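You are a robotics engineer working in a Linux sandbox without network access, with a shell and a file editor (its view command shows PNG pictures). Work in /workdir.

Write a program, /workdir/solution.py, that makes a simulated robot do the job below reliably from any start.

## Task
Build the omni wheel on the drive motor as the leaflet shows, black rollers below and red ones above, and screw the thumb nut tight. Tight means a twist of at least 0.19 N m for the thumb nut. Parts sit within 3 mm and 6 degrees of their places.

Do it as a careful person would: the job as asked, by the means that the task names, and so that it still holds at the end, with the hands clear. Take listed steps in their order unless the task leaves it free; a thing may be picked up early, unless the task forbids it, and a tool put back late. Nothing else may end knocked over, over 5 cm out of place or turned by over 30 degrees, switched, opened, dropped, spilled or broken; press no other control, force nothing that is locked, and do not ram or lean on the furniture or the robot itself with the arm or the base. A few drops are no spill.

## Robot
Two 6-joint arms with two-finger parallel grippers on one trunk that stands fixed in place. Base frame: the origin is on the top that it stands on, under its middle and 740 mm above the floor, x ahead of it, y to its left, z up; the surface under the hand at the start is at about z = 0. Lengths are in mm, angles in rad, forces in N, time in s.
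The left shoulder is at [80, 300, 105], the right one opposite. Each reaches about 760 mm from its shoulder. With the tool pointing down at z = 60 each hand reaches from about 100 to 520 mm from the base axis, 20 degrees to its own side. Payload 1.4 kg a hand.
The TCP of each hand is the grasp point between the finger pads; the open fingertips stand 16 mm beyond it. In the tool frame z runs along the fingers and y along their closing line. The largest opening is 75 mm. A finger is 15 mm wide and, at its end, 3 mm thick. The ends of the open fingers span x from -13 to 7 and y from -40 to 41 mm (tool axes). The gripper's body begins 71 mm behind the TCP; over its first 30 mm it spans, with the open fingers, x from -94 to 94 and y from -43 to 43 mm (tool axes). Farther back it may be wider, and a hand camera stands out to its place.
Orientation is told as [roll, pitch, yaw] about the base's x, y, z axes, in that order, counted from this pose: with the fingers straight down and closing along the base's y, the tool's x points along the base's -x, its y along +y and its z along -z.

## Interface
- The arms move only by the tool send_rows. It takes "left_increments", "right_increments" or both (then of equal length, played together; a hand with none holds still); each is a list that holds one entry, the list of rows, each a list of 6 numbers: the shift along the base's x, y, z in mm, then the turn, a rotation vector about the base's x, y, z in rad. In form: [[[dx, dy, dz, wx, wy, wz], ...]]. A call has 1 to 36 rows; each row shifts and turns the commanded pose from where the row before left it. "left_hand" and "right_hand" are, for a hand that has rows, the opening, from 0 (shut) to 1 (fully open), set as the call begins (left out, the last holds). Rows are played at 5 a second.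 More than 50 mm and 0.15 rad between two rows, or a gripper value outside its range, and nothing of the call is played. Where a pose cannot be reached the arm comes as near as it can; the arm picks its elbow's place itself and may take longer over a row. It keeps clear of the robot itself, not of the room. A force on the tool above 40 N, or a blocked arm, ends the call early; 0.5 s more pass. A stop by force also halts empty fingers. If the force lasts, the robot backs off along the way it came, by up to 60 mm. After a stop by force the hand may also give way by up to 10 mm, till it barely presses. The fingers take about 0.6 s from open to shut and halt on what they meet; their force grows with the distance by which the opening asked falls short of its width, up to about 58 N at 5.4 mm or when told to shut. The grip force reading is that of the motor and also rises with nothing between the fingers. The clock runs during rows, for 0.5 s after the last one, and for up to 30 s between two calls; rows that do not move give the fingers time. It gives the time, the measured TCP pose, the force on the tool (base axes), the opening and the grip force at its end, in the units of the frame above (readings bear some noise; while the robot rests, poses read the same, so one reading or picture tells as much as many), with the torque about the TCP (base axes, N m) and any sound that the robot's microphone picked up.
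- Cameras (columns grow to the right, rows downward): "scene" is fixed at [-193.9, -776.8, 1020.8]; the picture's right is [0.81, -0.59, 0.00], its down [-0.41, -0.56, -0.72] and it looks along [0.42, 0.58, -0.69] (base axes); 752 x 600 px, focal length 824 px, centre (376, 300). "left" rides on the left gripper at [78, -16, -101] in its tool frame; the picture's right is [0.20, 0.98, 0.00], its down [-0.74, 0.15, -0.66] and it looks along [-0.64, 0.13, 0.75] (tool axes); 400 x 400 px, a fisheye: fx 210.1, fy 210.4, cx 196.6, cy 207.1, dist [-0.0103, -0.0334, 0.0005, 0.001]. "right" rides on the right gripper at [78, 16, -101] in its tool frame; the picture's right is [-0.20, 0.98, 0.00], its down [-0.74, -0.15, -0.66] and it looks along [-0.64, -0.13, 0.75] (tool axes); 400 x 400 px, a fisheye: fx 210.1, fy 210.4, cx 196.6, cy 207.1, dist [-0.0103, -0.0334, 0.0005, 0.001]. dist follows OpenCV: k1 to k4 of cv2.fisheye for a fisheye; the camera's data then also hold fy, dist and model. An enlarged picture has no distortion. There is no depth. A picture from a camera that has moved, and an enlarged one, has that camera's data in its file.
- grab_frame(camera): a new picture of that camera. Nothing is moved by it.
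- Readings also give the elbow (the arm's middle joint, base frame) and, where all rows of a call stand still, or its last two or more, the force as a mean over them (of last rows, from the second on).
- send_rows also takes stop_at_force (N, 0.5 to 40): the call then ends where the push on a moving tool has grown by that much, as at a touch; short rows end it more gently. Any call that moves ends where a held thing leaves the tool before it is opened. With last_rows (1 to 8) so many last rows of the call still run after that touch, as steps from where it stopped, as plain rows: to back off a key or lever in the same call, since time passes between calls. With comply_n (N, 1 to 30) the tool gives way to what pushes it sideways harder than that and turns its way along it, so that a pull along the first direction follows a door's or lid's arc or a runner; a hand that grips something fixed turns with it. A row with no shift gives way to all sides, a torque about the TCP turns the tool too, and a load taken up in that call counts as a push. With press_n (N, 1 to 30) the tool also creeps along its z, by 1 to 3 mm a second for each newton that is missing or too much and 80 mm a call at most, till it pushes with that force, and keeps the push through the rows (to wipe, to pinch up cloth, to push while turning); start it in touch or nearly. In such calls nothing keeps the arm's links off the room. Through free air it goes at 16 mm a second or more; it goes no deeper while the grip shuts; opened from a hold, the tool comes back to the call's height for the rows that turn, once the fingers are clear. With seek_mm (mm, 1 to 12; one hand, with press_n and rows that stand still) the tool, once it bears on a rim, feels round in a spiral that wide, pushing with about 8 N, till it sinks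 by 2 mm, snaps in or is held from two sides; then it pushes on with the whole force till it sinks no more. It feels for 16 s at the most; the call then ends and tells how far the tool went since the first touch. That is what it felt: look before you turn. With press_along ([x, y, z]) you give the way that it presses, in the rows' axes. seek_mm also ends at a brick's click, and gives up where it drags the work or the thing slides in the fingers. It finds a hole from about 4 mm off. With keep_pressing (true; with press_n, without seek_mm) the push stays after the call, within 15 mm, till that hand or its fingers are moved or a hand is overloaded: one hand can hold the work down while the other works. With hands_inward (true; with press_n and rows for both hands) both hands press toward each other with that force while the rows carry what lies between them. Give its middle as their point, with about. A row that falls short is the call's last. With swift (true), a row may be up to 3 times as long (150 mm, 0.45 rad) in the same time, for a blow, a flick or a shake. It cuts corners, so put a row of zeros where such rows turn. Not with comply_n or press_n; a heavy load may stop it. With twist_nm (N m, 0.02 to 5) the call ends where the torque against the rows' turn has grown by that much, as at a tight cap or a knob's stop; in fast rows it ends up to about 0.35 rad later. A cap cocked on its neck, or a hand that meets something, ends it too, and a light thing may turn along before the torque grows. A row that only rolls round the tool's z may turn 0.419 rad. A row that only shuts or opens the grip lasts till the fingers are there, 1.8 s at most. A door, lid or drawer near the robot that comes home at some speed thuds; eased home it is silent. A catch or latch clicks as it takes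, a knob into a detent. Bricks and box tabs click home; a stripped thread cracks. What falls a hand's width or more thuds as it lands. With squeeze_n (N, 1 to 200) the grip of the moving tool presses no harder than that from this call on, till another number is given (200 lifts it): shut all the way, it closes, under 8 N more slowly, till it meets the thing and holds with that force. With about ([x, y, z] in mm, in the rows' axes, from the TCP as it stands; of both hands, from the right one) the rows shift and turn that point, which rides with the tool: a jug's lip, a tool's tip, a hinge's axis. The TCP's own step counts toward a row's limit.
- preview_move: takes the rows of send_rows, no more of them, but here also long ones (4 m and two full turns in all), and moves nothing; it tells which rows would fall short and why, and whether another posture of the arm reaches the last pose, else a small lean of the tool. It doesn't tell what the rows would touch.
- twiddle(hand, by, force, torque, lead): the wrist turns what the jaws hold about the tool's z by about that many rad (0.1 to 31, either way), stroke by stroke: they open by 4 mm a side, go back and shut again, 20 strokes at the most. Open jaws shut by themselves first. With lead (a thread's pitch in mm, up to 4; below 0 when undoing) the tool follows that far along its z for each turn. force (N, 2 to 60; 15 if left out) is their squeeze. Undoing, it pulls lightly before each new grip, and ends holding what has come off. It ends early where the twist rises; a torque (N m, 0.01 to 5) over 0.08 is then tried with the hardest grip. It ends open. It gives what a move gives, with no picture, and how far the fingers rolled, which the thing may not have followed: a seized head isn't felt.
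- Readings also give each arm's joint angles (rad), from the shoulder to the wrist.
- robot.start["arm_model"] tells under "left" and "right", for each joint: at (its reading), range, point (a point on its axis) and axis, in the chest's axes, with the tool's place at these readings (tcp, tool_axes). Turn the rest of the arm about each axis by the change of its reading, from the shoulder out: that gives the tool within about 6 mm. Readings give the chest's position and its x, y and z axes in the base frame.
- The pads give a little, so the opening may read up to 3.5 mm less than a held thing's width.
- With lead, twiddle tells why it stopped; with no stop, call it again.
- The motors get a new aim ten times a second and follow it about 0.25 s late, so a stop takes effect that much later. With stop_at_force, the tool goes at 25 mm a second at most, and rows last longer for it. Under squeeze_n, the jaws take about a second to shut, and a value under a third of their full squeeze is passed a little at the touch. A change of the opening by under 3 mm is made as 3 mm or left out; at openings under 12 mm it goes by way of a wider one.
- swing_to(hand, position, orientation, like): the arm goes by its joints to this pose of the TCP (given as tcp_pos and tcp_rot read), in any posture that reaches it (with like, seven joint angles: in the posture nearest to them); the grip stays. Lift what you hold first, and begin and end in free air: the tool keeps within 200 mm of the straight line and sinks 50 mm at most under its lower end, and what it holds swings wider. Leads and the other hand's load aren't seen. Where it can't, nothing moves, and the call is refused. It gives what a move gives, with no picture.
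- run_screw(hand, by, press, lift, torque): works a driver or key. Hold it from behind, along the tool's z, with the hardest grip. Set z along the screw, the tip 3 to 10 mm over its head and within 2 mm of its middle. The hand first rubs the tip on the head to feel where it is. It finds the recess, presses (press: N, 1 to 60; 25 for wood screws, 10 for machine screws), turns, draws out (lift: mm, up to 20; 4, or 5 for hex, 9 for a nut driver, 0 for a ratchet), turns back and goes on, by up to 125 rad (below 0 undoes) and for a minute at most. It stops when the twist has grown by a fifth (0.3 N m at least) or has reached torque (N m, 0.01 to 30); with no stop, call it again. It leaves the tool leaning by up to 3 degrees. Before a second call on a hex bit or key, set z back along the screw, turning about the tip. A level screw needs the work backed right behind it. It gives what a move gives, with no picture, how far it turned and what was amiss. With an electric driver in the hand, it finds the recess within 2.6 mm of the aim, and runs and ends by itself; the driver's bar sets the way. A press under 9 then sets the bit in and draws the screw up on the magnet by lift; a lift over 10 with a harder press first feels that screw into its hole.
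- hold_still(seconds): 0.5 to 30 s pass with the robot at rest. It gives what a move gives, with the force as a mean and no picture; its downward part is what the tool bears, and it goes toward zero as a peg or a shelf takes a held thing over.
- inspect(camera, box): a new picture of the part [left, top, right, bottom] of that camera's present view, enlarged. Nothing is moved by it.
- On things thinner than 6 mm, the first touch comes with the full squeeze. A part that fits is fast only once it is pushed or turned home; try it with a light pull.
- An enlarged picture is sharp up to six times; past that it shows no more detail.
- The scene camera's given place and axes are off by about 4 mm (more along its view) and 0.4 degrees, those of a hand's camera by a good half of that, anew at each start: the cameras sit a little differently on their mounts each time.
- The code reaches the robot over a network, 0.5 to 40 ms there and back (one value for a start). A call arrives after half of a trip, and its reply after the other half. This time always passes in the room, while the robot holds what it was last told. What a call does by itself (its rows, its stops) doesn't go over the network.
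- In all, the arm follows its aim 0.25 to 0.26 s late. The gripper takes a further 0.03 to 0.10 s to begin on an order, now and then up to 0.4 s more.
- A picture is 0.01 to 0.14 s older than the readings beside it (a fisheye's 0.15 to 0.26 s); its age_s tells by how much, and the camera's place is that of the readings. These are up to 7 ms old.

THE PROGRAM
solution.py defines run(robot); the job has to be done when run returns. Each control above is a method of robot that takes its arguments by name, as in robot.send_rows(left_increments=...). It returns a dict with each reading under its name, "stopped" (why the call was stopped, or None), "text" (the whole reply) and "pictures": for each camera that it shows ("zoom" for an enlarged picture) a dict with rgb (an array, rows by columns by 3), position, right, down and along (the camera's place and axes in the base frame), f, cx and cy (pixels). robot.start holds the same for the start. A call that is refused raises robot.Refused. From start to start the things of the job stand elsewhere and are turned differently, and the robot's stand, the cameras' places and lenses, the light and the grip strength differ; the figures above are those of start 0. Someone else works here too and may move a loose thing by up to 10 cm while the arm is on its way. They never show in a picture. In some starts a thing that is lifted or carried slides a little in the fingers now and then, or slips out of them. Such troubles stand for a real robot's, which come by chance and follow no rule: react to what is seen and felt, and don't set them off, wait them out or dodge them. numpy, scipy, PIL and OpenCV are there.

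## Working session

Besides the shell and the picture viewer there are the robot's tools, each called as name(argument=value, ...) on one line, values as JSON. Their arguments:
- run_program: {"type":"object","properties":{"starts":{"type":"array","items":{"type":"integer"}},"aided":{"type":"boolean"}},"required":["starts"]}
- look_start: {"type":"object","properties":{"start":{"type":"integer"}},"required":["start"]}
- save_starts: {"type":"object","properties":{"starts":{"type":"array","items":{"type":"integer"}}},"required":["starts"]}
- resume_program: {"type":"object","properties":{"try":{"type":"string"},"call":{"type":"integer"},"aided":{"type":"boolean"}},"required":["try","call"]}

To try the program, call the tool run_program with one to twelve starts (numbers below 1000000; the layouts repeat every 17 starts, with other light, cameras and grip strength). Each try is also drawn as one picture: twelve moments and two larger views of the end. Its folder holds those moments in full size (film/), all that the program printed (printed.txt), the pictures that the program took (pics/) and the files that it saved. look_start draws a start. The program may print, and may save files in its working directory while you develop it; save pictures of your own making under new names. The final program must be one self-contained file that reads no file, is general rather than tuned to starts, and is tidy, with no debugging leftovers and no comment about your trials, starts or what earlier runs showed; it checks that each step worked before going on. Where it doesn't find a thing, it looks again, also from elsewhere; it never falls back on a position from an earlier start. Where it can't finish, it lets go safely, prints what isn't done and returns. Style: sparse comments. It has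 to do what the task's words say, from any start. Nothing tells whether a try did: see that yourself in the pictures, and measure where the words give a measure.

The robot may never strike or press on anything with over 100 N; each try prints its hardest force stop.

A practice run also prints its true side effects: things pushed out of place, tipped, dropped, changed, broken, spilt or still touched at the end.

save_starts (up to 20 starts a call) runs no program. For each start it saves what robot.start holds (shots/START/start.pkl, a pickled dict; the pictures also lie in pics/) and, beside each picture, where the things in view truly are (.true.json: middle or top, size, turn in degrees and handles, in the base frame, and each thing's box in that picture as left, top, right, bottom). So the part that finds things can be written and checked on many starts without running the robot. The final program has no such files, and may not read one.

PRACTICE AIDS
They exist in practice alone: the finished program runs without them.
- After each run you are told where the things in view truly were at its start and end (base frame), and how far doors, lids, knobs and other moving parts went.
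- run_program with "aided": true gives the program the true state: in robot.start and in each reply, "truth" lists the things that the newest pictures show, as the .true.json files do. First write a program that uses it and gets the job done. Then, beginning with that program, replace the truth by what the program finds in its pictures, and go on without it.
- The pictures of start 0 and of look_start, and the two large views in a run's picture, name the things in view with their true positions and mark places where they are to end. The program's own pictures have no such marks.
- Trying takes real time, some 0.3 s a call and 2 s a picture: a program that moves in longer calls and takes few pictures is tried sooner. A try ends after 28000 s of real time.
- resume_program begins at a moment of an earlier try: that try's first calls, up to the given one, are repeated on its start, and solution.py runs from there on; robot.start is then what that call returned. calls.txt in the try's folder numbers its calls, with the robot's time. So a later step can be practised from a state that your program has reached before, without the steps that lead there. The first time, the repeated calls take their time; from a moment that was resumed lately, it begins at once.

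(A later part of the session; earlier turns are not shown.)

```bash
cd /workdir/dev; cat src/h_work.py
```

```text
# ---------------------------------------------------------------- handling the parts

ANCHOR = pose([0, 0, 110])
OPENING = dict.fromkeys(PLATES, (54, 44)) | dict.fromkeys(ROLLERS, (41, 36)) | {"nut": (54, 47), "ends": (49, 49)}
WIDTH = dict.fromkeys(PLATES, 34) | dict.fromkeys(ROLLERS, 26) | {"nut": 35, "ends": 39}
SQUEEZE = {"black": 22, "red": 22, "nut": 22}
TIGHT = 0.42  # N m at the wrist, of which up to 0.19 is the arm's own friction
ON_SHAFT = spread([0.3, 0.3, 3], 0.5)

Plan = collections.namedtuple("Plan", "cost arm thing seat way tool turn", defaults=[None] * 6)
Loose = collections.namedtuple("Loose", "arm part left_at tool")  # let go on the wheel, but not yet seen to sit


class Work(Bench):
    """Takes parts and fits them, watching through the hand's camera.

    self.seen is the motor's pose as that camera sees it, so it shares the errors of the hand's readings.
    self.meant is the pose in the hand at which the held part was meant to be gripped.
    """

    def __init__(self, robot):
        super().__init__(robot)
        self.seen, self.meant = np.eye(4), np.eye(4)
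        self.failures = 0
        self.tight = False
        self.rng = np.random.default_rng(0)

    def top_plate(self):
        return [t for t in self.wheel if t.name in PLATES or t.name == "motor"][-1]

    def free_seats(self, name):
        if name not in ROLLERS:
            return [pose(UP * (PLATES[name][0] if name in PLATES else NUT_SEAT))]
        plate = self.top_plate()
        places = [plate.T @ L for L in seats(plate.name)]
        return [L for L in places if all(norm(t.place - L[:3, 3]) > 20 for t in self.fitted(name))]

    def hold_at_seat(self, arm, name, seat, tool, room, bound=np.inf):
        if name == "nut":
            return best_sweep(arm, self.motor, tool, room, OPENING[name][1])[:2]
        rise = 10 if name in ROLLERS else 132 - seat[2, 3]
        return best_hold(arm, self.motor @ seat, tool, grips(name)[1], room, OPENING[name][1], (0, rise), bound)

    def options(self, name):
        """Arms and holds, the cheapest first; after a failure their order is shaken up."""
        shake = functools.partial(self.rng.uniform, 0, self.failures)
        arms = [((arm is not self.arm) + shake() / 2, arm) for arm in self.arms]
        return sorted(((c + more + shake(), arm, tool) for c, tool in grips(name)[0] for more, arm in arms),
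                      key=lambda option: option[0])

    def choose(self, name, seat, way):
        """The best arm, part and hold for bringing a part to a seat, or with no seat just for taking it."""
        sources = [(t, self.room(self.group(t))) for t in self.named(name)]
        room, best = self.room(self.wheel), Plan(np.inf)
        cramped = 7 if name in ROLLERS and seat is not None else np.inf
        for cost, arm, tool in self.options(way):
            if seat is not None and cost < best.cost:
                more, turn = self.hold_at_seat(arm, name, seat, tool, room, best.cost - cost)
                cost += np.inf if turn is None else more
            for thing, around in sources if cost < best.cost else []:
                more, turn = best_hold(arm, thing.T, tool, grips(way)[1], around, OPENING[way][0], (0, 20),
                                       min(best.cost - cost, cramped))
                if turn is not None:
                    best = Plan(cost + more, arm, thing, seat, way, tool, turn)
        return best

    def next_plan(self, name, places):
        """The hardest seat comes first, while there is a choice of parts; failing that, any hold on a part."""
        plans = [plan for plan in (self.choose(name, seat, name) for seat in places) if plan.arm]
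        if plans:
            return max(plans, key=lambda p: p.cost)
        return min((self.choose(name, None, way) for way in [name] + ["ends"] * (name in ROLLERS)), key=lambda p: p.cost)

    def see(self, name, T, known, views=None):
        """A close look at one part; where its model suits the picture poorly, other poses are tried too."""
        arm, views = self.arm, views or [self.arm.camera.zoom(outline(name, T), 8)]
        parts = [((CLOSE_UPS if arm.load else SHAPES)[name], np.eye(4))]
        blockers = arm.parts() + (self.wheel_parts(self.seen) if norm((T - self.seen)[:2, 3]) < 65 else [])
        found = fit(views, parts, T, (T, known), blockers)
        if found.score < 0.7:
            starts = slipped(T, arm.T) + slipped(arm.T @ self.meant, arm.T) if arm.load else scattered(T, 2, 5)
            rough = lock_on(views[0], name, starts, blockers).T
            other = fit(views, parts, rough, (rough, known), blockers)
            found = other if other.merit > found.merit + 0.03 else found
        if found.score < 0.55 and name in ROLLERS and not arm.load:
            other = lock_on(arm.camera.zoom(outline(name, T), 22), name, pointings(T), blockers)
            found = other if other.merit > found.merit + 0.1 else found
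        if found.merit < (0.33 if name == "white" else 0.4):
            raise Setback("the " + name + " is out of sight")
        return alike(name, found.T, T)

    def spot(self, name, T, outfits):
        view, blockers = self.arm.camera.whole(), self.arm.with_load()
        found = max((find_near(view, name, T, blockers, riders) for riders in outfits), key=lambda f: f.merit)
        log('spot', name, found.score, found.count, o6(offset(found.T, T)))
        if found.merit < (0.6 if name in (*ROLLERS, "nut") else 0.5):
            raise Setback("the " + name + " is not where it was")
        return found.T

    def check_place(self, name, now, before):
        """Calls for a new plan if a thing is far from where the present one has it."""
        if norm(now[:2, 3] - before[:2, 3]) > 25 + 10 * self.failures or abs(yaw_of(now @ inv(before))) > 15 * DEG:
            raise Moved("the " + name + " lies elsewhere")

    def grasp(self, name, X, tool, hover, width):
        """Brings the open hand over a part and then down to its hold, looking after each move, and shuts it."""
        arm = self.arm
        for tries in range(8):
            error = offset(shifted(X @ tool, (0 if tries else hover) * UP), arm.T)
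            log('pick', tries, o6(error))
            if tries and max(norm(error[:2]) / 1.5, abs(error[2]) / 2, norm(error[3:]) / (3 * DEG)) < max(tries / 4, 1):
                break
            if norm(error[:3]) > 7 or norm(error[3:]) > 3 * DEG:
                arm.glide(nudged(arm.T, error))
            else:
                arm.trim(arm.T[:3, 3], error[:3])
            X = self.see(name, X, spread(4, 2))
        if norm(offset(X @ tool, arm.T)[:3]) > 5:
            raise Setback("the hand does not get to the " + name)
        arm.grip(0, 7, squeeze_n=SQUEEZE.get(name, 200))
        log('gap', arm.gap, arm.reply[arm.side + '_grasp_force'])
        if abs(arm.gap - width) > 5:
            raise Setback("the " + name + " is not gripped")
        arm.load, self.meant = Thing(name, inv(arm.T) @ X), inv(tool)

    def take(self, plan):
        arm, thing, name = self.arm, plan.thing, plan.thing.name
        self.travel(arm.eased(shifted(thing.T @ plan.turn @ plan.tool, 55 * UP)), OPENING[plan.way][0])
        (base, *riders), before = self.group(thing), thing.T
        Y = self.spot(base.name, base.T, [[(t.shape, inv(base.T) @ t.T) for t in riders]])
        change = alike(base.name, Y, base.T) @ inv(base.T)
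        X = change @ before
        for t in (base, *riders):
            t.T = upright(X[:3, 3] * [1, 1, 0], yaw_of(change)) @ pose(before[:3, 3] * [-1, -1, 0]) @ t.T
        self.check_place(name, X, before)
        if arm.own_room(arm.chain.solve(np.array([X @ plan.turn @ plan.tool])), arm.gap)[0] < -1:
            raise Moved("the " + name + " lies too near the arm for this hold")
        lies = self.see(name, X, spread(8, 5))
        if norm(offset(lies, thing.T)[3:]) > 20 * DEG:
            thing.T = pose(thing.place + (lies - X)[:3, 3], lies[:3, :3])
            raise Moved("the " + name + " leans")
        self.grasp(name, lies @ plan.turn, plan.tool, 20, WIDTH[plan.way])
        self.things.remove(thing)
        arm.glide(shifted(arm.T, 40 * UP))
        arm.load.T = inv(arm.T) @ self.see(name, arm.held(), spread(4, 5))
        log('held', o6(offset(inv(arm.load.T), plan.tool)), arm.gap)

    def set_down(self):
        """Lays the held part on a bare spot of the table, as near to its middle as may be."""
        arm, name, view = self.arm, self.arm.load.name, self.scene.whole()
        size, opening = norm(arm.load.shape.points[:, :2]).max() + 20, round(arm.gap) + 11
        parts = cKDTree(np.concatenate([apply(T, shape.skin(8)) for shape, T in self.parts()]))
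        spots = np.array(list(itertools.product(range(120, 481, 30), range(-300, 301, 30), [14 * (name in ROLLERS)])))
        bare = view.shows(spots[:, None] + np.r_[ring(size, 0, 12), ring(size / 2, 0, 6)], "green").mean(1)
        costs = norm(spots - [250, 0, 0]) + 1000 * (1 - bare) + self.rng.uniform(0, 60, len(spots))
        turns_, room = [(0.0, turned(2, a * DEG)) for a in range(0, 360, 15)], self.room([])
        for spot in spots[np.argsort(costs)]:
            if parts.query(spot)[0] > size:
                lying = pose(spot, turn_between(arm.held()[:3, 2], UP) @ arm.held()[:3, :3])
                turn = best_hold(arm, lying, inv(arm.load.T), turns_, room, opening, (0, 20), 8)[1]
                if turn is not None:
                    break
        else:
            raise Setback("there is no room to lay the " + name + " down")
        T = lying @ turn @ inv(arm.load.T)
        self.travel(arm.eased(shifted(T, 45 * UP)))
        arm.glide(shifted(T, -5 * UP), 6)
        arm.grip(opening, 4)
        arm.load = None
        self.things.append(Thing(name, lying @ turn))
        arm.glide(shifted(arm.T, 55 * UP), 10)

    def find_wheel(self):
        self.motor_lost, before = True, self.motor
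        self.seen = self.spot("motor", before, self.outfits())
        self.motor_lost, self.motor = False, upright((self.seen @ ANCHOR)[:3, 3] * [1, 1, 0], yaw_of(self.seen))
        self.check_place("motor", self.motor, before)

    def refit_wheel(self, views, known, without=None):
        A, parts = self.seen @ ANCHOR, self.wheel_parts(inv(ANCHOR), without)
        blockers = self.arm.with_load() + ([(without.shape, self.seen @ without.T)] if without else [])
        found = fit(views, parts, A, (A, known), blockers)
        for _ in range(2 * (found.score < 0.6)):
            starts = [shifted(found.T, d) for d in 5 * np.r_[np.eye(3), -np.eye(3)]]
            found = max([found] + [fit(views, parts, S, (S, known), blockers) for S in starts], key=lambda f: f.score)
        self.seen = found.T @ inv(ANCHOR)
        if found.score < 0.4:
            self.find_wheel()

    def sight(self, known=spread(3, 1.2)):
        """Sees the held part and the wheel together."""
        arm, load, X, top = self.arm, self.arm.load, self.arm.held(), self.top_plate()
        wide = apply(self.seen, ring(45, 60, 8) if top.name == "motor" else ring(60, top.place[2] + 6, 12))
        views = [arm.camera.zoom(outline(load.name, X), 8), arm.camera.zoom(np.r_[wide, [X[:3, 3]]], 6)]
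        now = self.see(load.name, X, spread(2, 3), views)
        load.T = inv(arm.T) @ now
        if norm(offset(now, X)[3:]) > 12 * DEG:
            raise Moved("the " + load.name + " has turned in the fingers")
        self.refit_wheel(views, known)
        if top.name != "motor":
            P = self.seen @ top.T
            P = fit(views, [(top.shape, np.eye(4))], P, (P, spread(1, [0.5, 0.5, 2])),
                    arm.with_load() + self.wheel_parts(self.seen, top), (6, 3)).T
            self.turn_plate(top, yaw_of(inv(self.seen) @ P))
            self.seen = P @ inv(top.T)

    def turn_plate(self, plate, yaw):
        """Notes a plate's play on the shaft; its rollers turn with it."""
        turn = turned(2, np.clip(wrap(yaw, np.pi / 2), -0.07, 0.07) - yaw_of(plate.T))
        for t in self.wheel:
            if t is plate or ROLLERS.get(t.name) == plate.name:
                t.T = turn @ t.T

    def line_up(self, base, seat, height, tolerance):
        """Brings the held part over a seat (in the frame of a fitted part) so that the shoulder would lower it there."""
        arm = self.arm
        for tries in range(10):
            X, goal = arm.held(), self.seen @ base.T @ seat
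            above = turn_between(self.seen[:3, 2], UP) @ (X[:3, 3] - goal[:3, 3])
            lowered = arm.chain.forward(arm.raised(arm.q, -above[2])) @ arm.load.T
            miss = -above - (lowered[:3, 3] - X[:3, 3])
            turn = rotvec(alike(arm.load.name, goal, lowered)[:3, :3] @ lowered[:3, :3].T)
            log('line', height, 'above', above[2], 'miss', miss[:2], 'turn', turn / DEG)
            coarse = abs(above[2] - height) > 9 or norm(miss[:2]) > 6 or norm(turn[:2]) > 3 * DEG
            if not coarse and max(norm(miss[:2]), abs(turn[2]) / (1.5 * DEG)) < tolerance * max(tries / 2.5, 1):
                return above[2]
            if coarse:
                q = arm.chain.solve(nudged(lowered, np.r_[miss, turn]) @ inv(arm.load.T))
                if arm.chain.slack(q) < -0.06:
                    raise Moved("the seat is out of reach with this hold")
                arm.follow([arm.raised(q, height)], 10)
            else:
                arm.trim(X[:3, 3], [*miss[:2], (height - above[2]) * (abs(height - above[2]) > 3)], turn[2])
            self.sight()
        raise Setback("the " + arm.load.name + " does not get over its seat")

    def bring(self, seat):
        """Carries the part over its seat, clear above the shaft, and finds the wheel there."""
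        arm = self.arm
        height = SHAFT_TOP + 38 - seat[2, 3] - arm.load.shape.points[:, 2].min() / 2
        self.travel(arm.raised(arm.chain.solve(self.motor @ seat @ inv(arm.load.T)), height))
        self.find_wheel()
        self.sight(spread(6, 3))

    def lies(self, base, seat):
        """Where the held part is, seen from its seat."""
        return inv(self.seen @ base.T @ seat) @ self.arm.held()

    def locate(self, part, known):
        """Sees the wheel, and where a part that is not held lies on it: at its place, or caught above it."""
        arm = self.arm
        views = [arm.camera.zoom(outline(part.name, self.seen @ part.T), 12),
                 arm.camera.zoom(apply(self.seen, np.r_[ring(62, 60, 12), ring(62, 130, 12)]), 6)]
        self.refit_wheel(views, spread(4, 1.5), part)
        X, blockers = self.seen @ part.T, arm.parts() + self.wheel_parts(self.seen, part)
        found = fit(views, [(part.shape, np.eye(4))], X, (X, known), blockers)
        if found.score < (0.45 if part.name in ("white", "nut") else 0.65):
            starts = [X @ upright(z * UP, a * DEG) for z in range(0, 140 - int(part.place[2]), 6) for a in (0, 22, 45, -22)]
            found = max(found, lock_on(views[1], part.name, starts, blockers), key=lambda f: f.merit)
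        lies = inv(self.seen) @ alike(part.name, found.T, X)
        log('LIES', part.name, o6(offset(lies, part.T)), found.score, 'z', lies[2, 3], 'yaw', yaw_of(self.seen) / DEG)
        if found.score < 0.4:
            raise Setback("the " + part.name + " is not to be seen on the wheel")
        return lies

    def leave(self, seat, M):
        """Notes that the held part is now loose on the wheel, which stands at pose M."""
        arm, load = self.arm, self.arm.load
        self.loose, arm.load = Loose(arm, Thing(load.name, seat), inv(M) @ arm.held(), inv(load.T)), None

    def let_go(self, seat):
        self.leave(seat, self.seen)
        self.arm.grip(OPENING[self.loose.part.name][1], 4)
        self.arm.glide(shifted(self.arm.T, 25 * UP), 8)
        return self.sits(self.loose)

    def look_again(self):
        """Goes back to the loose part; if it is not seen now, it will be sought on the table."""
        arm, part, left_at, tool = loose = self.loose
        self.use(arm)
        self.travel(arm.eased(shifted(self.motor @ left_at @ tool, 45 * UP)), OPENING[part.name][1])
        self.find_wheel()
        self.loose = None
        if self.sits(loose):
            return True
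        self.back_off()
        return False

    def sits(self, loose):
        """Tells whether a part that was let go sits in its place; one that does not is gripped again."""
        arm, part, left_at, tool = loose
        leeway = 2 if part.name == "nut" else 1
        for _ in range(2):
            lies = self.locate(part, spread(4, 5))
            self.loose, error = loose, offset(lies, part.T)
            if norm(error[:3]) < 2.5 * leeway and norm(error[3:]) < 5 * DEG * leeway:
                self.loose = None
                self.wheel.append(part)
                if part.name in PLATES:
                    self.turn_plate(part, yaw_of(lies))
                arm.glide(shifted(arm.T, 30 * UP))
                return True
        self.grasp(part.name, self.seen @ alike(part.name, lies, left_at), tool, 12, WIDTH[part.name])
        self.loose = None
        return False

    def fit_plate(self, seat, turn):
        """Lowers the plate on the square of the shaft; where it catches, it is rocked, let go, or lined up anew."""
        arm, level, base = self.arm, seat[2, 3], self.top_plate()
        at = lambda z: pose((z - base.place[2]) * UP) @ turn
        self.bring(pose(140 * UP) @ turn)
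        self.line_up(base, at(140), 13, 1.5)
        left = np.inf
        for tries in range(12):
            if tries % 4 == 0:
                arm.sink(self.line_up(base, at(123), 10, 0.9) + min(123 - level, 8), 0.005)
            self.sight()
            left, before = self.lies(base, at(level))[2, 3], left
            aside = offset(self.seen @ base.T @ at(level + left), arm.held())[[0, 1, 5]]
            log('plate left', left, o6(offset(self.lies(base, at(level)), np.eye(4))), 'read', arm.T[2, 3], arm.reply[arm.side + '_wrist_force'])
            if left < 1.5 or tries % 4 == 3 and norm(aside[:2]) < 2.2:
                if self.let_go(upright(level * UP, yaw_of(base.T))):
                    return
            elif left + level < 121.5 and 9 < left < before - 1.5:
                arm.follow(arm.line(shifted(arm.T, -left * UP)), 5, extra=0.003)
            elif tries % 4 < 3:
                arm.rock(np.clip(left, 2, 6), 3 * DEG, aside)
        raise Setback("the " + arm.load.name + " plate does not go home")

    def fit_roller(self, place, turn):
        """Lowers the roller into its notches; where a pin catches, it lifts and aims a little aside."""
        arm, base = self.arm, self.top_plate()
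        seat, caught = inv(base.T) @ place @ turn, []
        self.bring(place @ turn)
        self.line_up(base, seat, 42, 6)
        for tries in range(7):
            aim = min(np.arange(-3, 3.1, 0.25), key=lambda x: abs(x) + 3 * sum(max(1.2 - abs(x - c), 0) for c in caught))
            arm.sink(self.line_up(base, seat @ pose([aim, 0, 0]), 19.5, 0.6), 0.003)
            self.sight()
            lies = turn @ self.lies(base, seat)
            log('roller left', aim, o6(offset(lies @ inv(turn), np.eye(4))), 'read', arm.T[2, 3], arm.reply[arm.side + '_wrist_force'])
            if lies[2, 3] < min(3 + tries, 5) and self.let_go(base.T @ seat @ inv(turn)):
                return
            if lies[2, 3] > 9:
                caught.append((inv(turn) @ lies)[0, 3])
            arm.sink(lies[2, 3] - 20)
            self.sight()
        raise Setback("the " + arm.load.name + " roller does not go in")

    def screw_path(self, X, tool, start, end, lift=0.0, step=0.13, bend=np.zeros((1, 6))):
        """Postures that turn the nut clockwise from pose X and down its thread, from one angle to another."""
        poses = [nudged(X, np.polyval(bend, a)) @ upright(-PITCH * a / (2 * np.pi) * UP, -a) @ tool
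                 for a in np.linspace(start, end, int(abs(end - start) / step) + 2)]
        return [self.arm.raised(q, lift) for q in self.arm.chain.solve(np.array(poses))]

    def fit_nut(self, seat, turn):
        """Sets the nut on the shaft, aiming nearer or farther if it catches, and starts it on the thread."""
        arm, base, tip = self.arm, self.wheel[0], pose(141 * UP) @ turn
        self.bring(tip)
        away = -unit((inv(arm.load.T) @ arm.mount)[:3, 3] * [1, 1, 0])
        for aim, rocking in itertools.product((0, 2.5, -2.5, 0, 5, -5), (False, True)):
            if rocking:
                arm.rock(4, 0, np.zeros(3))
            else:
                arm.sink(self.line_up(base, tip @ pose(aim * away), 8, 0.6) + 5, 0.003)
            self.sight()
            log('nut left', self.lies(base, pose(THREAD_TOP * UP))[2, 3])
            if self.lies(base, pose(THREAD_TOP * UP))[2, 3] < 2:
                arm.follow(self.screw_path(arm.held(), inv(arm.load.T), 0, 45 * DEG, -1.5)[1:], 30, 0)
                if self.let_go(pose(THREAD_TOP * UP)):
                    return
                break
        raise Setback("the nut does not go on the shaft")

    def rehearse(self, nut, tool, angle):
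        """Goes back through the stroke above the nut; gives how the readings' error changes along it."""
        stops, sights = np.linspace(angle, 0, 3), []
        self.travel(self.screw_path(self.motor @ nut.T, tool, angle, angle, 50)[0], OPENING["nut"][0])
        self.find_wheel()
        for start, end in zip([angle, *stops], stops):
            self.arm.follow(self.screw_path(self.seen @ nut.T, tool, start, end, 24)[1:], 40)
            if start > end:
                self.find_wheel()
            nut.T = pose(self.locate(nut, ON_SHAFT)[2, 3] * UP)
            sights.append(self.seen @ pose(THREAD_TOP * UP))
        log('bend', *[o6(offset(S, sights[-1])) for S in sights[:2]])
        return np.polyfit(stops, [offset(S, sights[-1]) for S in sights], 2)

    def snug(self, path, a, end, step):
        """Turns the nut in short steps with the hardest grip, and opens: (the angle reached, whether it is tight)."""
        arm, twists, tight = self.arm, [0.0], False
        arm.grip(0, 6, squeeze_n=200)
        while a < end and not tight:
            a, before = a + (0.05 if twists[-1] > 0.3 else step), a
            p, q = path(before, a)
            arm.play([q + arm.lag * np.clip((q - p) / 0.001, -1, 1)] * 2)
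            twists.append(arm.twist)
            log('twist', a, arm.twist, (arm.q - q) * 1e3)
            tight = twists[-1] > TIGHT or min(twists[-4:]) > 0.8 * TIGHT
        arm.grip(OPENING["nut"][1], 4)
        return a, tight

    def tighten(self):
        """Screws the nut down stroke by stroke, with a light grip till it is nearly home."""
        (nut,), room, heights = self.fitted("nut"), self.room(self.wheel), []
        sweeps = [(best_sweep(arm, self.motor, tool, room, OPENING["nut"][1]), cost, arm, tool)
                  for cost, arm, tool in self.options("nut")]
        (_, turn, angle), _, arm, tool = min(sweeps, key=lambda s: s[0][0] + s[1])
        if turn is None:
            raise Setback("no hand can turn the nut")
        log('SWEEP', arm.side, angle / DEG, np.arccos(-tool[2, 2]) / DEG)
        self.use(arm)
        tool, per_turn = turn @ tool, round(2 * np.pi / angle)
        bend = self.rehearse(nut, tool, angle)
        arm.follow(self.screw_path(self.seen @ nut.T, tool, 0, 0, 4)[1:], 8)
        while not self.tight:
            heights.append(self.locate(nut, ON_SHAFT)[2, 3])
            nut.T = pose(np.median(heights[-3:]) * UP)
            idle = sum(z < heights[-1] + 1 for z in heights) / per_turn
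            if idle > 4 or len(heights) > 12 * per_turn:
                raise Setback("the nut does not go home")
            path = functools.partial(self.screw_path, self.seen @ nut.T, tool, bend=bend)
            log('stroke', heights[-1], idle, o6(offset(self.seen @ nut.T @ tool, arm.T)))
            arm.trim(arm.T[:3, 3], offset(self.seen @ nut.T @ tool, arm.T)[:3])
            if nut.place[2] > NUT_SEAT + 2.8 and idle < 2:
                arm.follow(path(0, angle, -1.5 * (nut.place[2] > THREAD_TOP - 1))[1:], 45, 0, wait=4, squeeze_n=15)
                arm.grip(OPENING["nut"][1], 4)
                reached, felt = angle, False
            else:
                reached, felt = self.snug(path, 0, angle - 0.05, 0.1)
            if felt:  # a finger that has caught on something feels the same, so try again at another angle
                other = reached - 0.7 if reached > 0.7 else min(reached + 0.5, angle - 0.35)
                arm.follow(path(reached, other, 4) + path(other, other)[1:], 45)
                reached, felt = self.snug(path, other, other + 0.35, 0.05)
            self.tight = felt and nut.place[2] < NUT_SEAT + 3.5
            if not self.tight:
                arm.follow(path(reached, 0, 4), 45)

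    def has_lost_load(self):
        arm = self.arm
        arm.grip(None, 2)
        return bool(arm.load) and arm.gap < WIDTH[arm.load.name] - 12

    def add(self, name):
        """Takes a part of this kind, unless a hand holds one, and fits it."""
        if self.loose and self.look_again():
            return
        places = self.free_seats(name)
        self.use(max(self.arms, key=lambda arm: (bool(arm.load), arm is self.arm)))
        if self.arm.load and self.failures > 2:
            self.set_down()
        if not self.arm.load:
            plan = self.next_plan(name, places)
            if not plan.arm:
                raise Setback("no " + name + " part is in sight and in reach")
            log('PLAN', plan.way, plan.cost, plan.arm.side, 'pitch', np.arccos(-plan.tool[2, 2]) / DEG, plan.tool[:3, 3], plan.seat is not None and plan.seat[:3, 3])
            self.use(plan.arm)
            self.take(plan)
            places.sort(key=lambda seat: seat is not plan.seat)
        arm, room = self.arm, self.room(self.wheel)
        held_by_ends = arm.gap > WIDTH[name] + 7
        for seat in [] if held_by_ends else places:
            turn = self.hold_at_seat(arm, name, seat, inv(arm.load.T), room)[1]
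            if turn is not None:
                break
        else:
            self.set_down()
            raise Moved("the " + name + " needs another hold")
        try:
            (self.fit_plate if name in PLATES else self.fit_roller if name in ROLLERS else self.fit_nut)(seat, turn)
        except Setback:
            if self.has_lost_load() and norm((arm.held() - self.motor @ seat)[:2, 3]) < 25:
                self.leave(pose(THREAD_TOP * UP) if name == "nut" else seat, self.motor)
            raise

    def back_off(self):
        """Notes whether the part is still held, and lifts the hand clear, with a held part off the shaft."""
        arm = self.arm
        if self.has_lost_load():
            arm.load = None
        if not arm.load:
            arm.grip(arm.gap + 10, 3)
        on_shaft = arm.load and norm((arm.held() - self.motor)[:2, 3]) < 30
        arm.glide(shifted(arm.T, max(45, SHAFT_TOP + 20 - arm.held()[2, 3] if on_shaft else 0) * UP), 10)
```

```bash
cd /workdir; grep -nE "stroke|twist|SWEEP|LIES nut|bend|PLAN|setback|Setback" runs/030_start180/log.txt | tail -230 | cut -c1-170 | head -150; cat runs/030_start180/printed.txt | head -30
```

```text
2598:twist 1.60 0.10 [-1.5  5.2 -5.   7.   1.2  3.6]
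2599:twist 1.70 0.10 [ 0.  -2.5  8.6 -5.8  5.5  6.7]
2600:twist 1.80 0.11 [ 0.4  0.3  4.  -1.2  6.2  1.4]
2601:twist 1.90 0.08 [-1.   5.8 -5.5  6.8  1.5  4.7]
2617:LIES nut [ 0.2  0.2  0.1 -0.5  0.1  0. ] 0.61 z 123.04 yaw 102.04
2618:stroke 123.04 2.33 [ 0.1 -0.3 -4.4  0.6  0.3 -0.2]
2620:twist 0.10 0.05 [-0.8 -1.8 -1.2  0.8  8.   9. ]
2621:twist 0.20 0.09 [-1.8  1.  -6.6  5.9  4.6  6.7]
2622:twist 0.30 0.10 [-1.4 -0.5 -3.3  2.   4.8  0.6]
2623:twist 0.40 0.10 [ -0.5   6.7 -15.2  12.6   9.6   2.7]
2624:twist 0.50 0.12 [-4.5  2.6 -9.8  8.9 -0.2  3. ]
2625:twist 0.60 0.13 [-3.7 -1.2 -2.8  2.4  0.2  3.9]
2626:twist 0.70 0.11 [-2.7 -0.2 -4.4  4.   0.4  2.3]
2627:twist 0.80 0.11 [-1.3  0.  -3.8  2.4  4.9  3.1]
2628:twist 0.90 0.11 [ 0.4  1.7 -7.1  6.2  9.4  2.7]
2629:twist 1.00 0.13 [-1.5  4.5 -6.8  4.9  2.3  4.5]
2630:twist 1.10 0.16 [-2.   5.5 -8.3  6.4 -0.2  2.7]
2631:twist 1.20 0.12 [ -1.1   5.5 -10.2   8.8   3.4   3.3]
2632:twist 1.30 0.12 [-1.3 -0.9  2.3 -3.6  1.   1.8]
2633:twist 1.40 0.15 [ 0.8  4.9 -8.4  6.9  5.9  5.8]
2634:twist 1.50 0.10 [-1.3  3.5 -4.6  2.9 -1.2  2.9]
2635:twist 1.60 0.11 [-0.3  2.3 -3.2  1.4  1.8  4. ]
2636:twist 1.70 0.11 [-0.2  1.5 -1.6 -0.4  1.1  3.3]
2637:twist 1.80 0.10 [-0.6  0.8  0.5 -1.2 -0.3  5.3]
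2638:twist 1.90 0.07 [ 0.5  4.3 -7.   6.9  0.6 -2.5]
2654:LIES nut [ 0.2  0.2 -0.  -0.5  0.   0. ] 0.60 z 122.89 yaw 101.71
2655:stroke 122.89 2.67 [ 0.2 -0.2 -4.7  0.3  0.5 -0.4]
2657:twist 0.10 0.11 [-1.6 -3.5 -1.4 -0.9  6.   2.6]
2658:twist 0.20 0.08 [-2.1 -4.4  0.2 -2.2  4.7  3. ]
2659:twist 0.30 0.08 [-3.  -2.5 -3.8  2.3  2.9  5.1]
2660:twist 0.40 0.12 [-1.7 -0.1 -7.2  5.2  6.2  2.2]
2661:twist 0.50 0.15 [-1.7  0.4 -8.1  5.4  6.7 -0.2]
2662:twist 0.60 0.14 [-0.7 -3.  -2.2  0.3  7.2  2. ]
2663:twist 0.70 0.15 [-3.3 -2.2 -3.5  0.5  2.5  0.9]
2664:twist 0.80 0.15 [-2.8 -2.9 -2.1 -1.4  3.5  4.2]
2665:twist 0.90 0.11 [-1.7 -3.6  0.6 -4.9  3.3 -0.6]
2666:twist 1.00 0.12 [-1.3 -1.2 -0.8 -1.9  2.   3.5]
2667:twist 1.10 0.10 [-0.8  0.4 -4.   1.   3.7  5.1]
2668:twist 1.20 0.10 [-0.4 -2.7  3.1 -6.2  3.4  4.4]
2669:twist 1.30 0.12 [ -0.1   4.9 -11.5   6.6   3.3   1.2]
2670:twist 1.40 0.12 [  0.1   4.6 -10.8   5.8   3.6   2.9]
2671:twist 1.50 0.09 [-1.8  5.1 -9.5  5.2 -1.6  2.2]
2672:twist 1.60 0.11 [ -0.7   9.5 -18.6  12.7  -0.1   0.1]
2673:twist 1.70 0.12 [-0.9 -1.5  0.9 -4.2 -0.8  3.7]
2674:twist 1.80 0.08 [-1.9  2.9 -5.3  2.1 -3.8  2.7]
2675:twist 1.90 0.14 [ -1.3  -5.6   9.4 -10.5  -4.1   4.5]
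2691:LIES nut [ 0.   0.1  0.1 -0.6  0.  -0. ] 0.61 z 123.03 yaw 101.66
2692:stroke 123.03 3.00 [-0.1 -0.8 -3.8  0.3  0.4 -0. ]
2694:twist 0.10 0.12 [-2.9  3.7 -0.5  1.1  3.1  9. ]
2695:twist 0.20 0.07 [-2.   2.   2.9 -1.6  5.1  5.9]
2696:twist 0.30 0.12 [-1.6  2.7  1.6 -0.5  5.4  4.6]
2697:twist 0.40 0.11 [-2.   6.2 -4.5  4.9  5.5  6.4]
2698:twist 0.50 0.09 [-2.6  7.4 -7.4  7.3  3.5  1.8]
2699:twist 0.60 0.13 [-4.4  3.2 -0.3 -0.1 -2.5  2.3]
2700:twist 0.70 0.14 [-3.8  2.7  1.6 -2.  -2.2 -1.6]
2701:twist 0.80 0.11 [-2.9  2.3  2.3 -3.   0.4  0.2]
2702:twist 0.90 0.11 [-2.3  3.6  0.4 -1.7  3.5  5.5]
2703:twist 1.00 0.12 [-2.9  5.8  1.3 -2.3 -1.4  3.1]
2704:twist 1.10 0.07 [-1.5  8.1 -3.5  3.   1.4  3.1]
2705:twist 1.20 0.10 [-1.   5.7  1.5 -3.8  3.7  6.5]
2706:twist 1.30 0.12 [-2.3 10.3 -6.3  4.  -0.6  4.2]
2707:twist 1.40 0.09 [-0.7  9.5 -6.2  4.4  3.8  8. ]
2708:twist 1.50 0.09 [-1.7  6.7 -0.6 -1.5  0.1  6.4]
2709:twist 1.60 0.13 [-0.7  9.1 -5.6  4.7  1.1  3.8]
2710:twist 1.70 0.15 [ 0.7  9.4 -6.9  6.   4.7  2.4]
2711:twist 1.80 0.09 [-0.6  3.6  5.  -5.4  1.5  3.2]
2712:twist 1.90 0.12 [-0.8  8.4 -4.8  3.7 -0.6  2.9]
2728:LIES nut [-0.2  0.1  0.1 -0.5 -0.2  0. ] 0.61 z 123.11 yaw 101.63
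2729:stroke 123.11 3.33 [ 0.5 -1.  -5.6  0.1  0.6 -0. ]
2731:twist 0.10 0.11 [-4.1  5.5 -6.3  7.2  2.2  5. ]
2732:twist 0.20 0.09 [-2.2  6.8 -7.4  6.7  7.8  2. ]
2733:twist 0.30 0.06 [-3.1  1.7  2.2 -1.9  4.3  1.3]
2734:twist 0.40 0.10 [-2.3  4.3 -2.3  2.8  5.   0.3]
2735:twist 0.50 0.13 [-2.9  2.7 -0.5  1.2  2.9  1.1]
2736:twist 0.60 0.10 [-3.   5.  -5.   5.5  2.8  5.5]
2737:twist 0.70 0.15 [-2.2 -0.8  5.  -5.   2.1  1.4]
2738:twist 0.80 0.10 [-1.8  6.5 -8.3  8.6  4.8  2.2]
2739:twist 0.90 0.11 [-3.7  3.4 -2.3  2.1 -2.   0.1]
2740:twist 1.00 0.17 [-2.8  9.2 -7.1  6.8  0.   1.6]
2741:twist 1.10 0.07 [-2.7  8.9 -6.1  5.2  1.3  6.1]
2742:twist 1.20 0.11 [-1.8  8.4 -5.2  4.7  1.   6. ]
2743:twist 1.30 0.13 [-0.9  9.9 -7.8  7.5  3.6  4.6]
2744:twist 1.40 0.10 [-3.7  8.2 -4.4  3.8 -2.9  4.2]
2745:twist 1.50 0.14 [ -2.5  12.8 -12.7  10.4  -0.5   3.4]
2746:twist 1.60 0.09 [-2.6  7.8 -2.7  0.8 -2.1  3.7]
2747:twist 1.70 0.11 [-0.   9.7 -7.7  6.5  4.1  3.9]
2748:twist 1.80 0.09 [-0.1  6.2 -1.5  0.1  3.9  6.2]
2749:twist 1.90 0.11 [-2.1  7.5 -4.8  4.2 -3.2  2.1]
2765:LIES nut [-0.1  0.1 -0.  -0.4  0.1 -0. ] 0.62 z 122.99 yaw 101.60
2766:stroke 122.99 3.67 [ 0.3  0.5 -4.9  0.8  0.4 -0.1]
2768:twist 0.10 0.07 [-2.7  1.1 -0.2 -1.5  3.4  2.3]
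2769:twist 0.20 0.09 [-4.2 -2.4  5.6 -4.8 -0.7  1.5]
2770:twist 0.30 0.11 [-3.  -3.6  8.8 -8.3  3.2  1.6]
2771:twist 0.40 0.09 [-1.4 -2.7  6.9 -7.3  6.5  5. ]
2772:twist 0.50 0.10 [-2.2 -0.9  3.1 -3.8  3.3  1.1]
2773:twist 0.60 0.11 [-2.4  1.8 -2.   2.3  2.9  4.6]
2774:twist 0.70 0.12 [ 0.4  3.7 -4.3  3.7 10.2  3.4]
2775:twist 0.80 0.10 [-4.4 -0.7  3.7 -5.8 -3.6  0.2]
2776:twist 0.90 0.11 [-3.8  2.3 -1.4 -0.8 -2.3  0.7]
2777:twist 1.00 0.07 [-2.1  2.8  1.2 -2.   1.2  6.7]
2778:twist 1.10 0.13 [-2.4  4.6 -1.8  1.1 -0.   7.1]
2779:twist 1.20 0.08 [-1.7  3.9 -0.3 -0.5  0.4  4.7]
2780:twist 1.30 0.09 [-0.8  8.1 -7.5  5.1  4.   5.9]
2781:twist 1.40 0.12 [-0.5  3.4  1.4 -3.4  3.   4.9]
2782:twist 1.50 0.09 [-1.5  4.4  0.5 -2.3 -0.5  0.8]
2783:twist 1.60 0.08 [-1.4  4.1  1.  -1.7 -1.5  0.3]
2784:twist 1.70 0.10 [-0.1  9.5 -9.9  8.   2.6  0.5]
2785:twist 1.80 0.07 [-1.2  6.5 -4.   3.  -1.3  3.2]
2786:twist 1.90 0.11 [-1.7  6.  -2.5  1.  -3.9  4.5]
2802:LIES nut [ 0.2  0.1 -0.  -0.5 -0.  -0. ] 0.61 z 123.00 yaw 101.56
2803:stroke 123.00 4.00 [ 0.8  0.2 -5.2  0.2  0.5  0. ]
2805:twist 0.10 0.10 [-2.2  3.4 -1.   0.7  3.5 -0.4]
2806:twist 0.20 0.08 [-3.7  4.  -3.1  2.8 -0.5 -2. ]
2807:twist 0.30 0.12 [-2.   0.4  4.3 -3.9  3.7 -0.2]
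2808:twist 0.40 0.10 [-2.5  6.3 -7.2  7.9  3.   0.8]
2809:twist 0.50 0.05 [ -3.1   8.  -10.3  10.9   0.4   3.9]
2810:twist 0.60 0.09 [-1.9  4.1 -2.7  1.4  4.   2.5]
2811:twist 0.70 0.09 [-1.6  4.  -2.9  1.7  1.1 -2.1]
2812:twist 0.80 0.12 [-1.4  2.2  0.9 -1.4  3.3  3.5]
2813:twist 0.90 0.11 [-1.7  1.5  2.8 -4.3  2.2  2.9]
2814:twist 1.00 0.11 [-3.6  5.6 -0.7 -0.3 -5.6  4. ]
2815:twist 1.10 0.09 [-1.9  7.9 -4.4  3.2 -2.1 -1.7]
2816:twist 1.20 0.09 [ 0.5  1.7  6.9 -8.1  3.6  2.1]
2817:twist 1.30 0.10 [-1.3  6.1 -1.  -0.1 -1.1  4.1]
2818:twist 1.40 0.12 [ 0.1  4.6  3.6 -5.2  1.4  3.3]
2819:twist 1.50 0.11 [ 0.5  8.  -2.9  2.4  1.4  1.9]
2820:twist 1.60 0.12 [ 2.1 10.2 -9.   7.9  6.3  4.2]
2821:twist 1.70 0.13 [ 1.5  3.2  4.4 -5.6  4.4  6.6]
2822:twist 1.80 0.11 [ 1.2  5.8 -0.6 -0.9  3.1  6.4]
2823:twist 1.90 0.10 [-1.5  4.6  4.3 -4.7 -5.5  2.8]
2839:LIES nut [ 0.   0.1  0.  -0.4 -0.1 -0. ] 0.58 z 123.04 yaw 101.61
2872:SWEEP left 95.00 35.00
2892:LIES nut [ 0.1  0.2  0.1 -0.1  0.5 -0. ] 0.62 z 123.11 yaw 101.71
2911:LIES nut [-0.2  0.2  0.1 -0.5  0.2 -0. ] 0.63 z 123.24 yaw 101.40
2930:LIES nut [ 0.1  0.2 -0.1 -0.7 -0.  -0. ] 0.65 z 123.19 yaw 101.70
2931:bend [-0.9 -0.5 -1.7  0.2  0.2  0. ] [-0.2 -1.3 -0.  -0.6  0.  -0.3]
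2947:LIES nut [ 0.2  0.2 -0.  -0.7  0.  -0. ] 0.58 z 123.15 yaw 101.40
2948:stroke 123.15 0.25 [-1.4  0.6 -6.4  0.8  0.6 -0.6]
2950:twist 0.10 0.14 [  0.4 -16.9  12.   -8.7   5.2   3.2]
2951:twist 0.20 0.12 [-1.7 -8.7 -3.8  5.4 -0.3  3.6]
2952:twist 0.30 0.10 [ -0.2 -11.2   1.3   0.4   5.4   2.2]
2953:twist 0.40 0.12 [  0.6  -4.3 -11.6  12.7   7.6   1.2]
2954:twist 0.50 0.15 [-0.7 -5.7 -9.1 10.5  4.6  4.9]
2955:twist 0.60 0.14 [-0.5 -6.2 -8.   9.2  6.3  7.8]
2956:twist 0.70 0.15 [-1.7 -6.3 -8.8 10.   1.7  5.1]
2957:twist 0.80 0.16 [ 0.2 -6.3 -9.1 10.8  8.   6.7]
2958:twist 0.90 0.13 [-0.5 -4.6 -7.2  8.3  6.4  6.1]
2959:twist 1.00 0.15 [  0.1 -11.2   4.4  -2.6   8.8   8.8]
2960:twist 1.10 0.14 [ -2.2 -13.6   8.6  -5.7   3.    7.5]
2961:twist 1.20 0.11 [ -0.7 -13.2   7.9  -5.8   7.2  10.5]
Setback: the seat is out of reach with this hold
Setback: the white needs another hold
Setback: injected loose
Setback: injected drop
Setback: injected drop
Setback: injected drop
Setback: injected loose
Setback: stopped in row 7 (right hand): the held thing left the tool; the commanded pose is now the measured one
Setback: the nut lies elsewhere
Setback: the nut is out of sight
Setback: the nut is not to be seen on the wheel
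Setback: the nut does not go home
Setback: the nut does not go home
Traceback (most recent call last):
  File "solution.py", line 1803, in run
    build(work, robot.Refused)
    ~~~~~^^^^^^^^^^^^^^^^^^^^^
  File "solution.py", line 1789, in build
    return work.tighten()
           ~~~~~~~~~~~~^^
  File "solution.py", line 1715, in tighten
    reached, felt = self.snug(path, 0, angle - 0.05, 0.1)
                    ~~~~~~~~~^^^^^^^^^^^^^^^^^^^^^^^^^^^^
  File "solution.py", line 1681, in snug
    arm.play([q + arm.lag * np.clip((q - p) / 0.001, -1, 1)] * 2)
    ~~~~~~~~^^^^^^^^^^^^^^^^^^^^^^^^^^^^^^^^^^^^^^^^^^^^^^^^^^^^^
```

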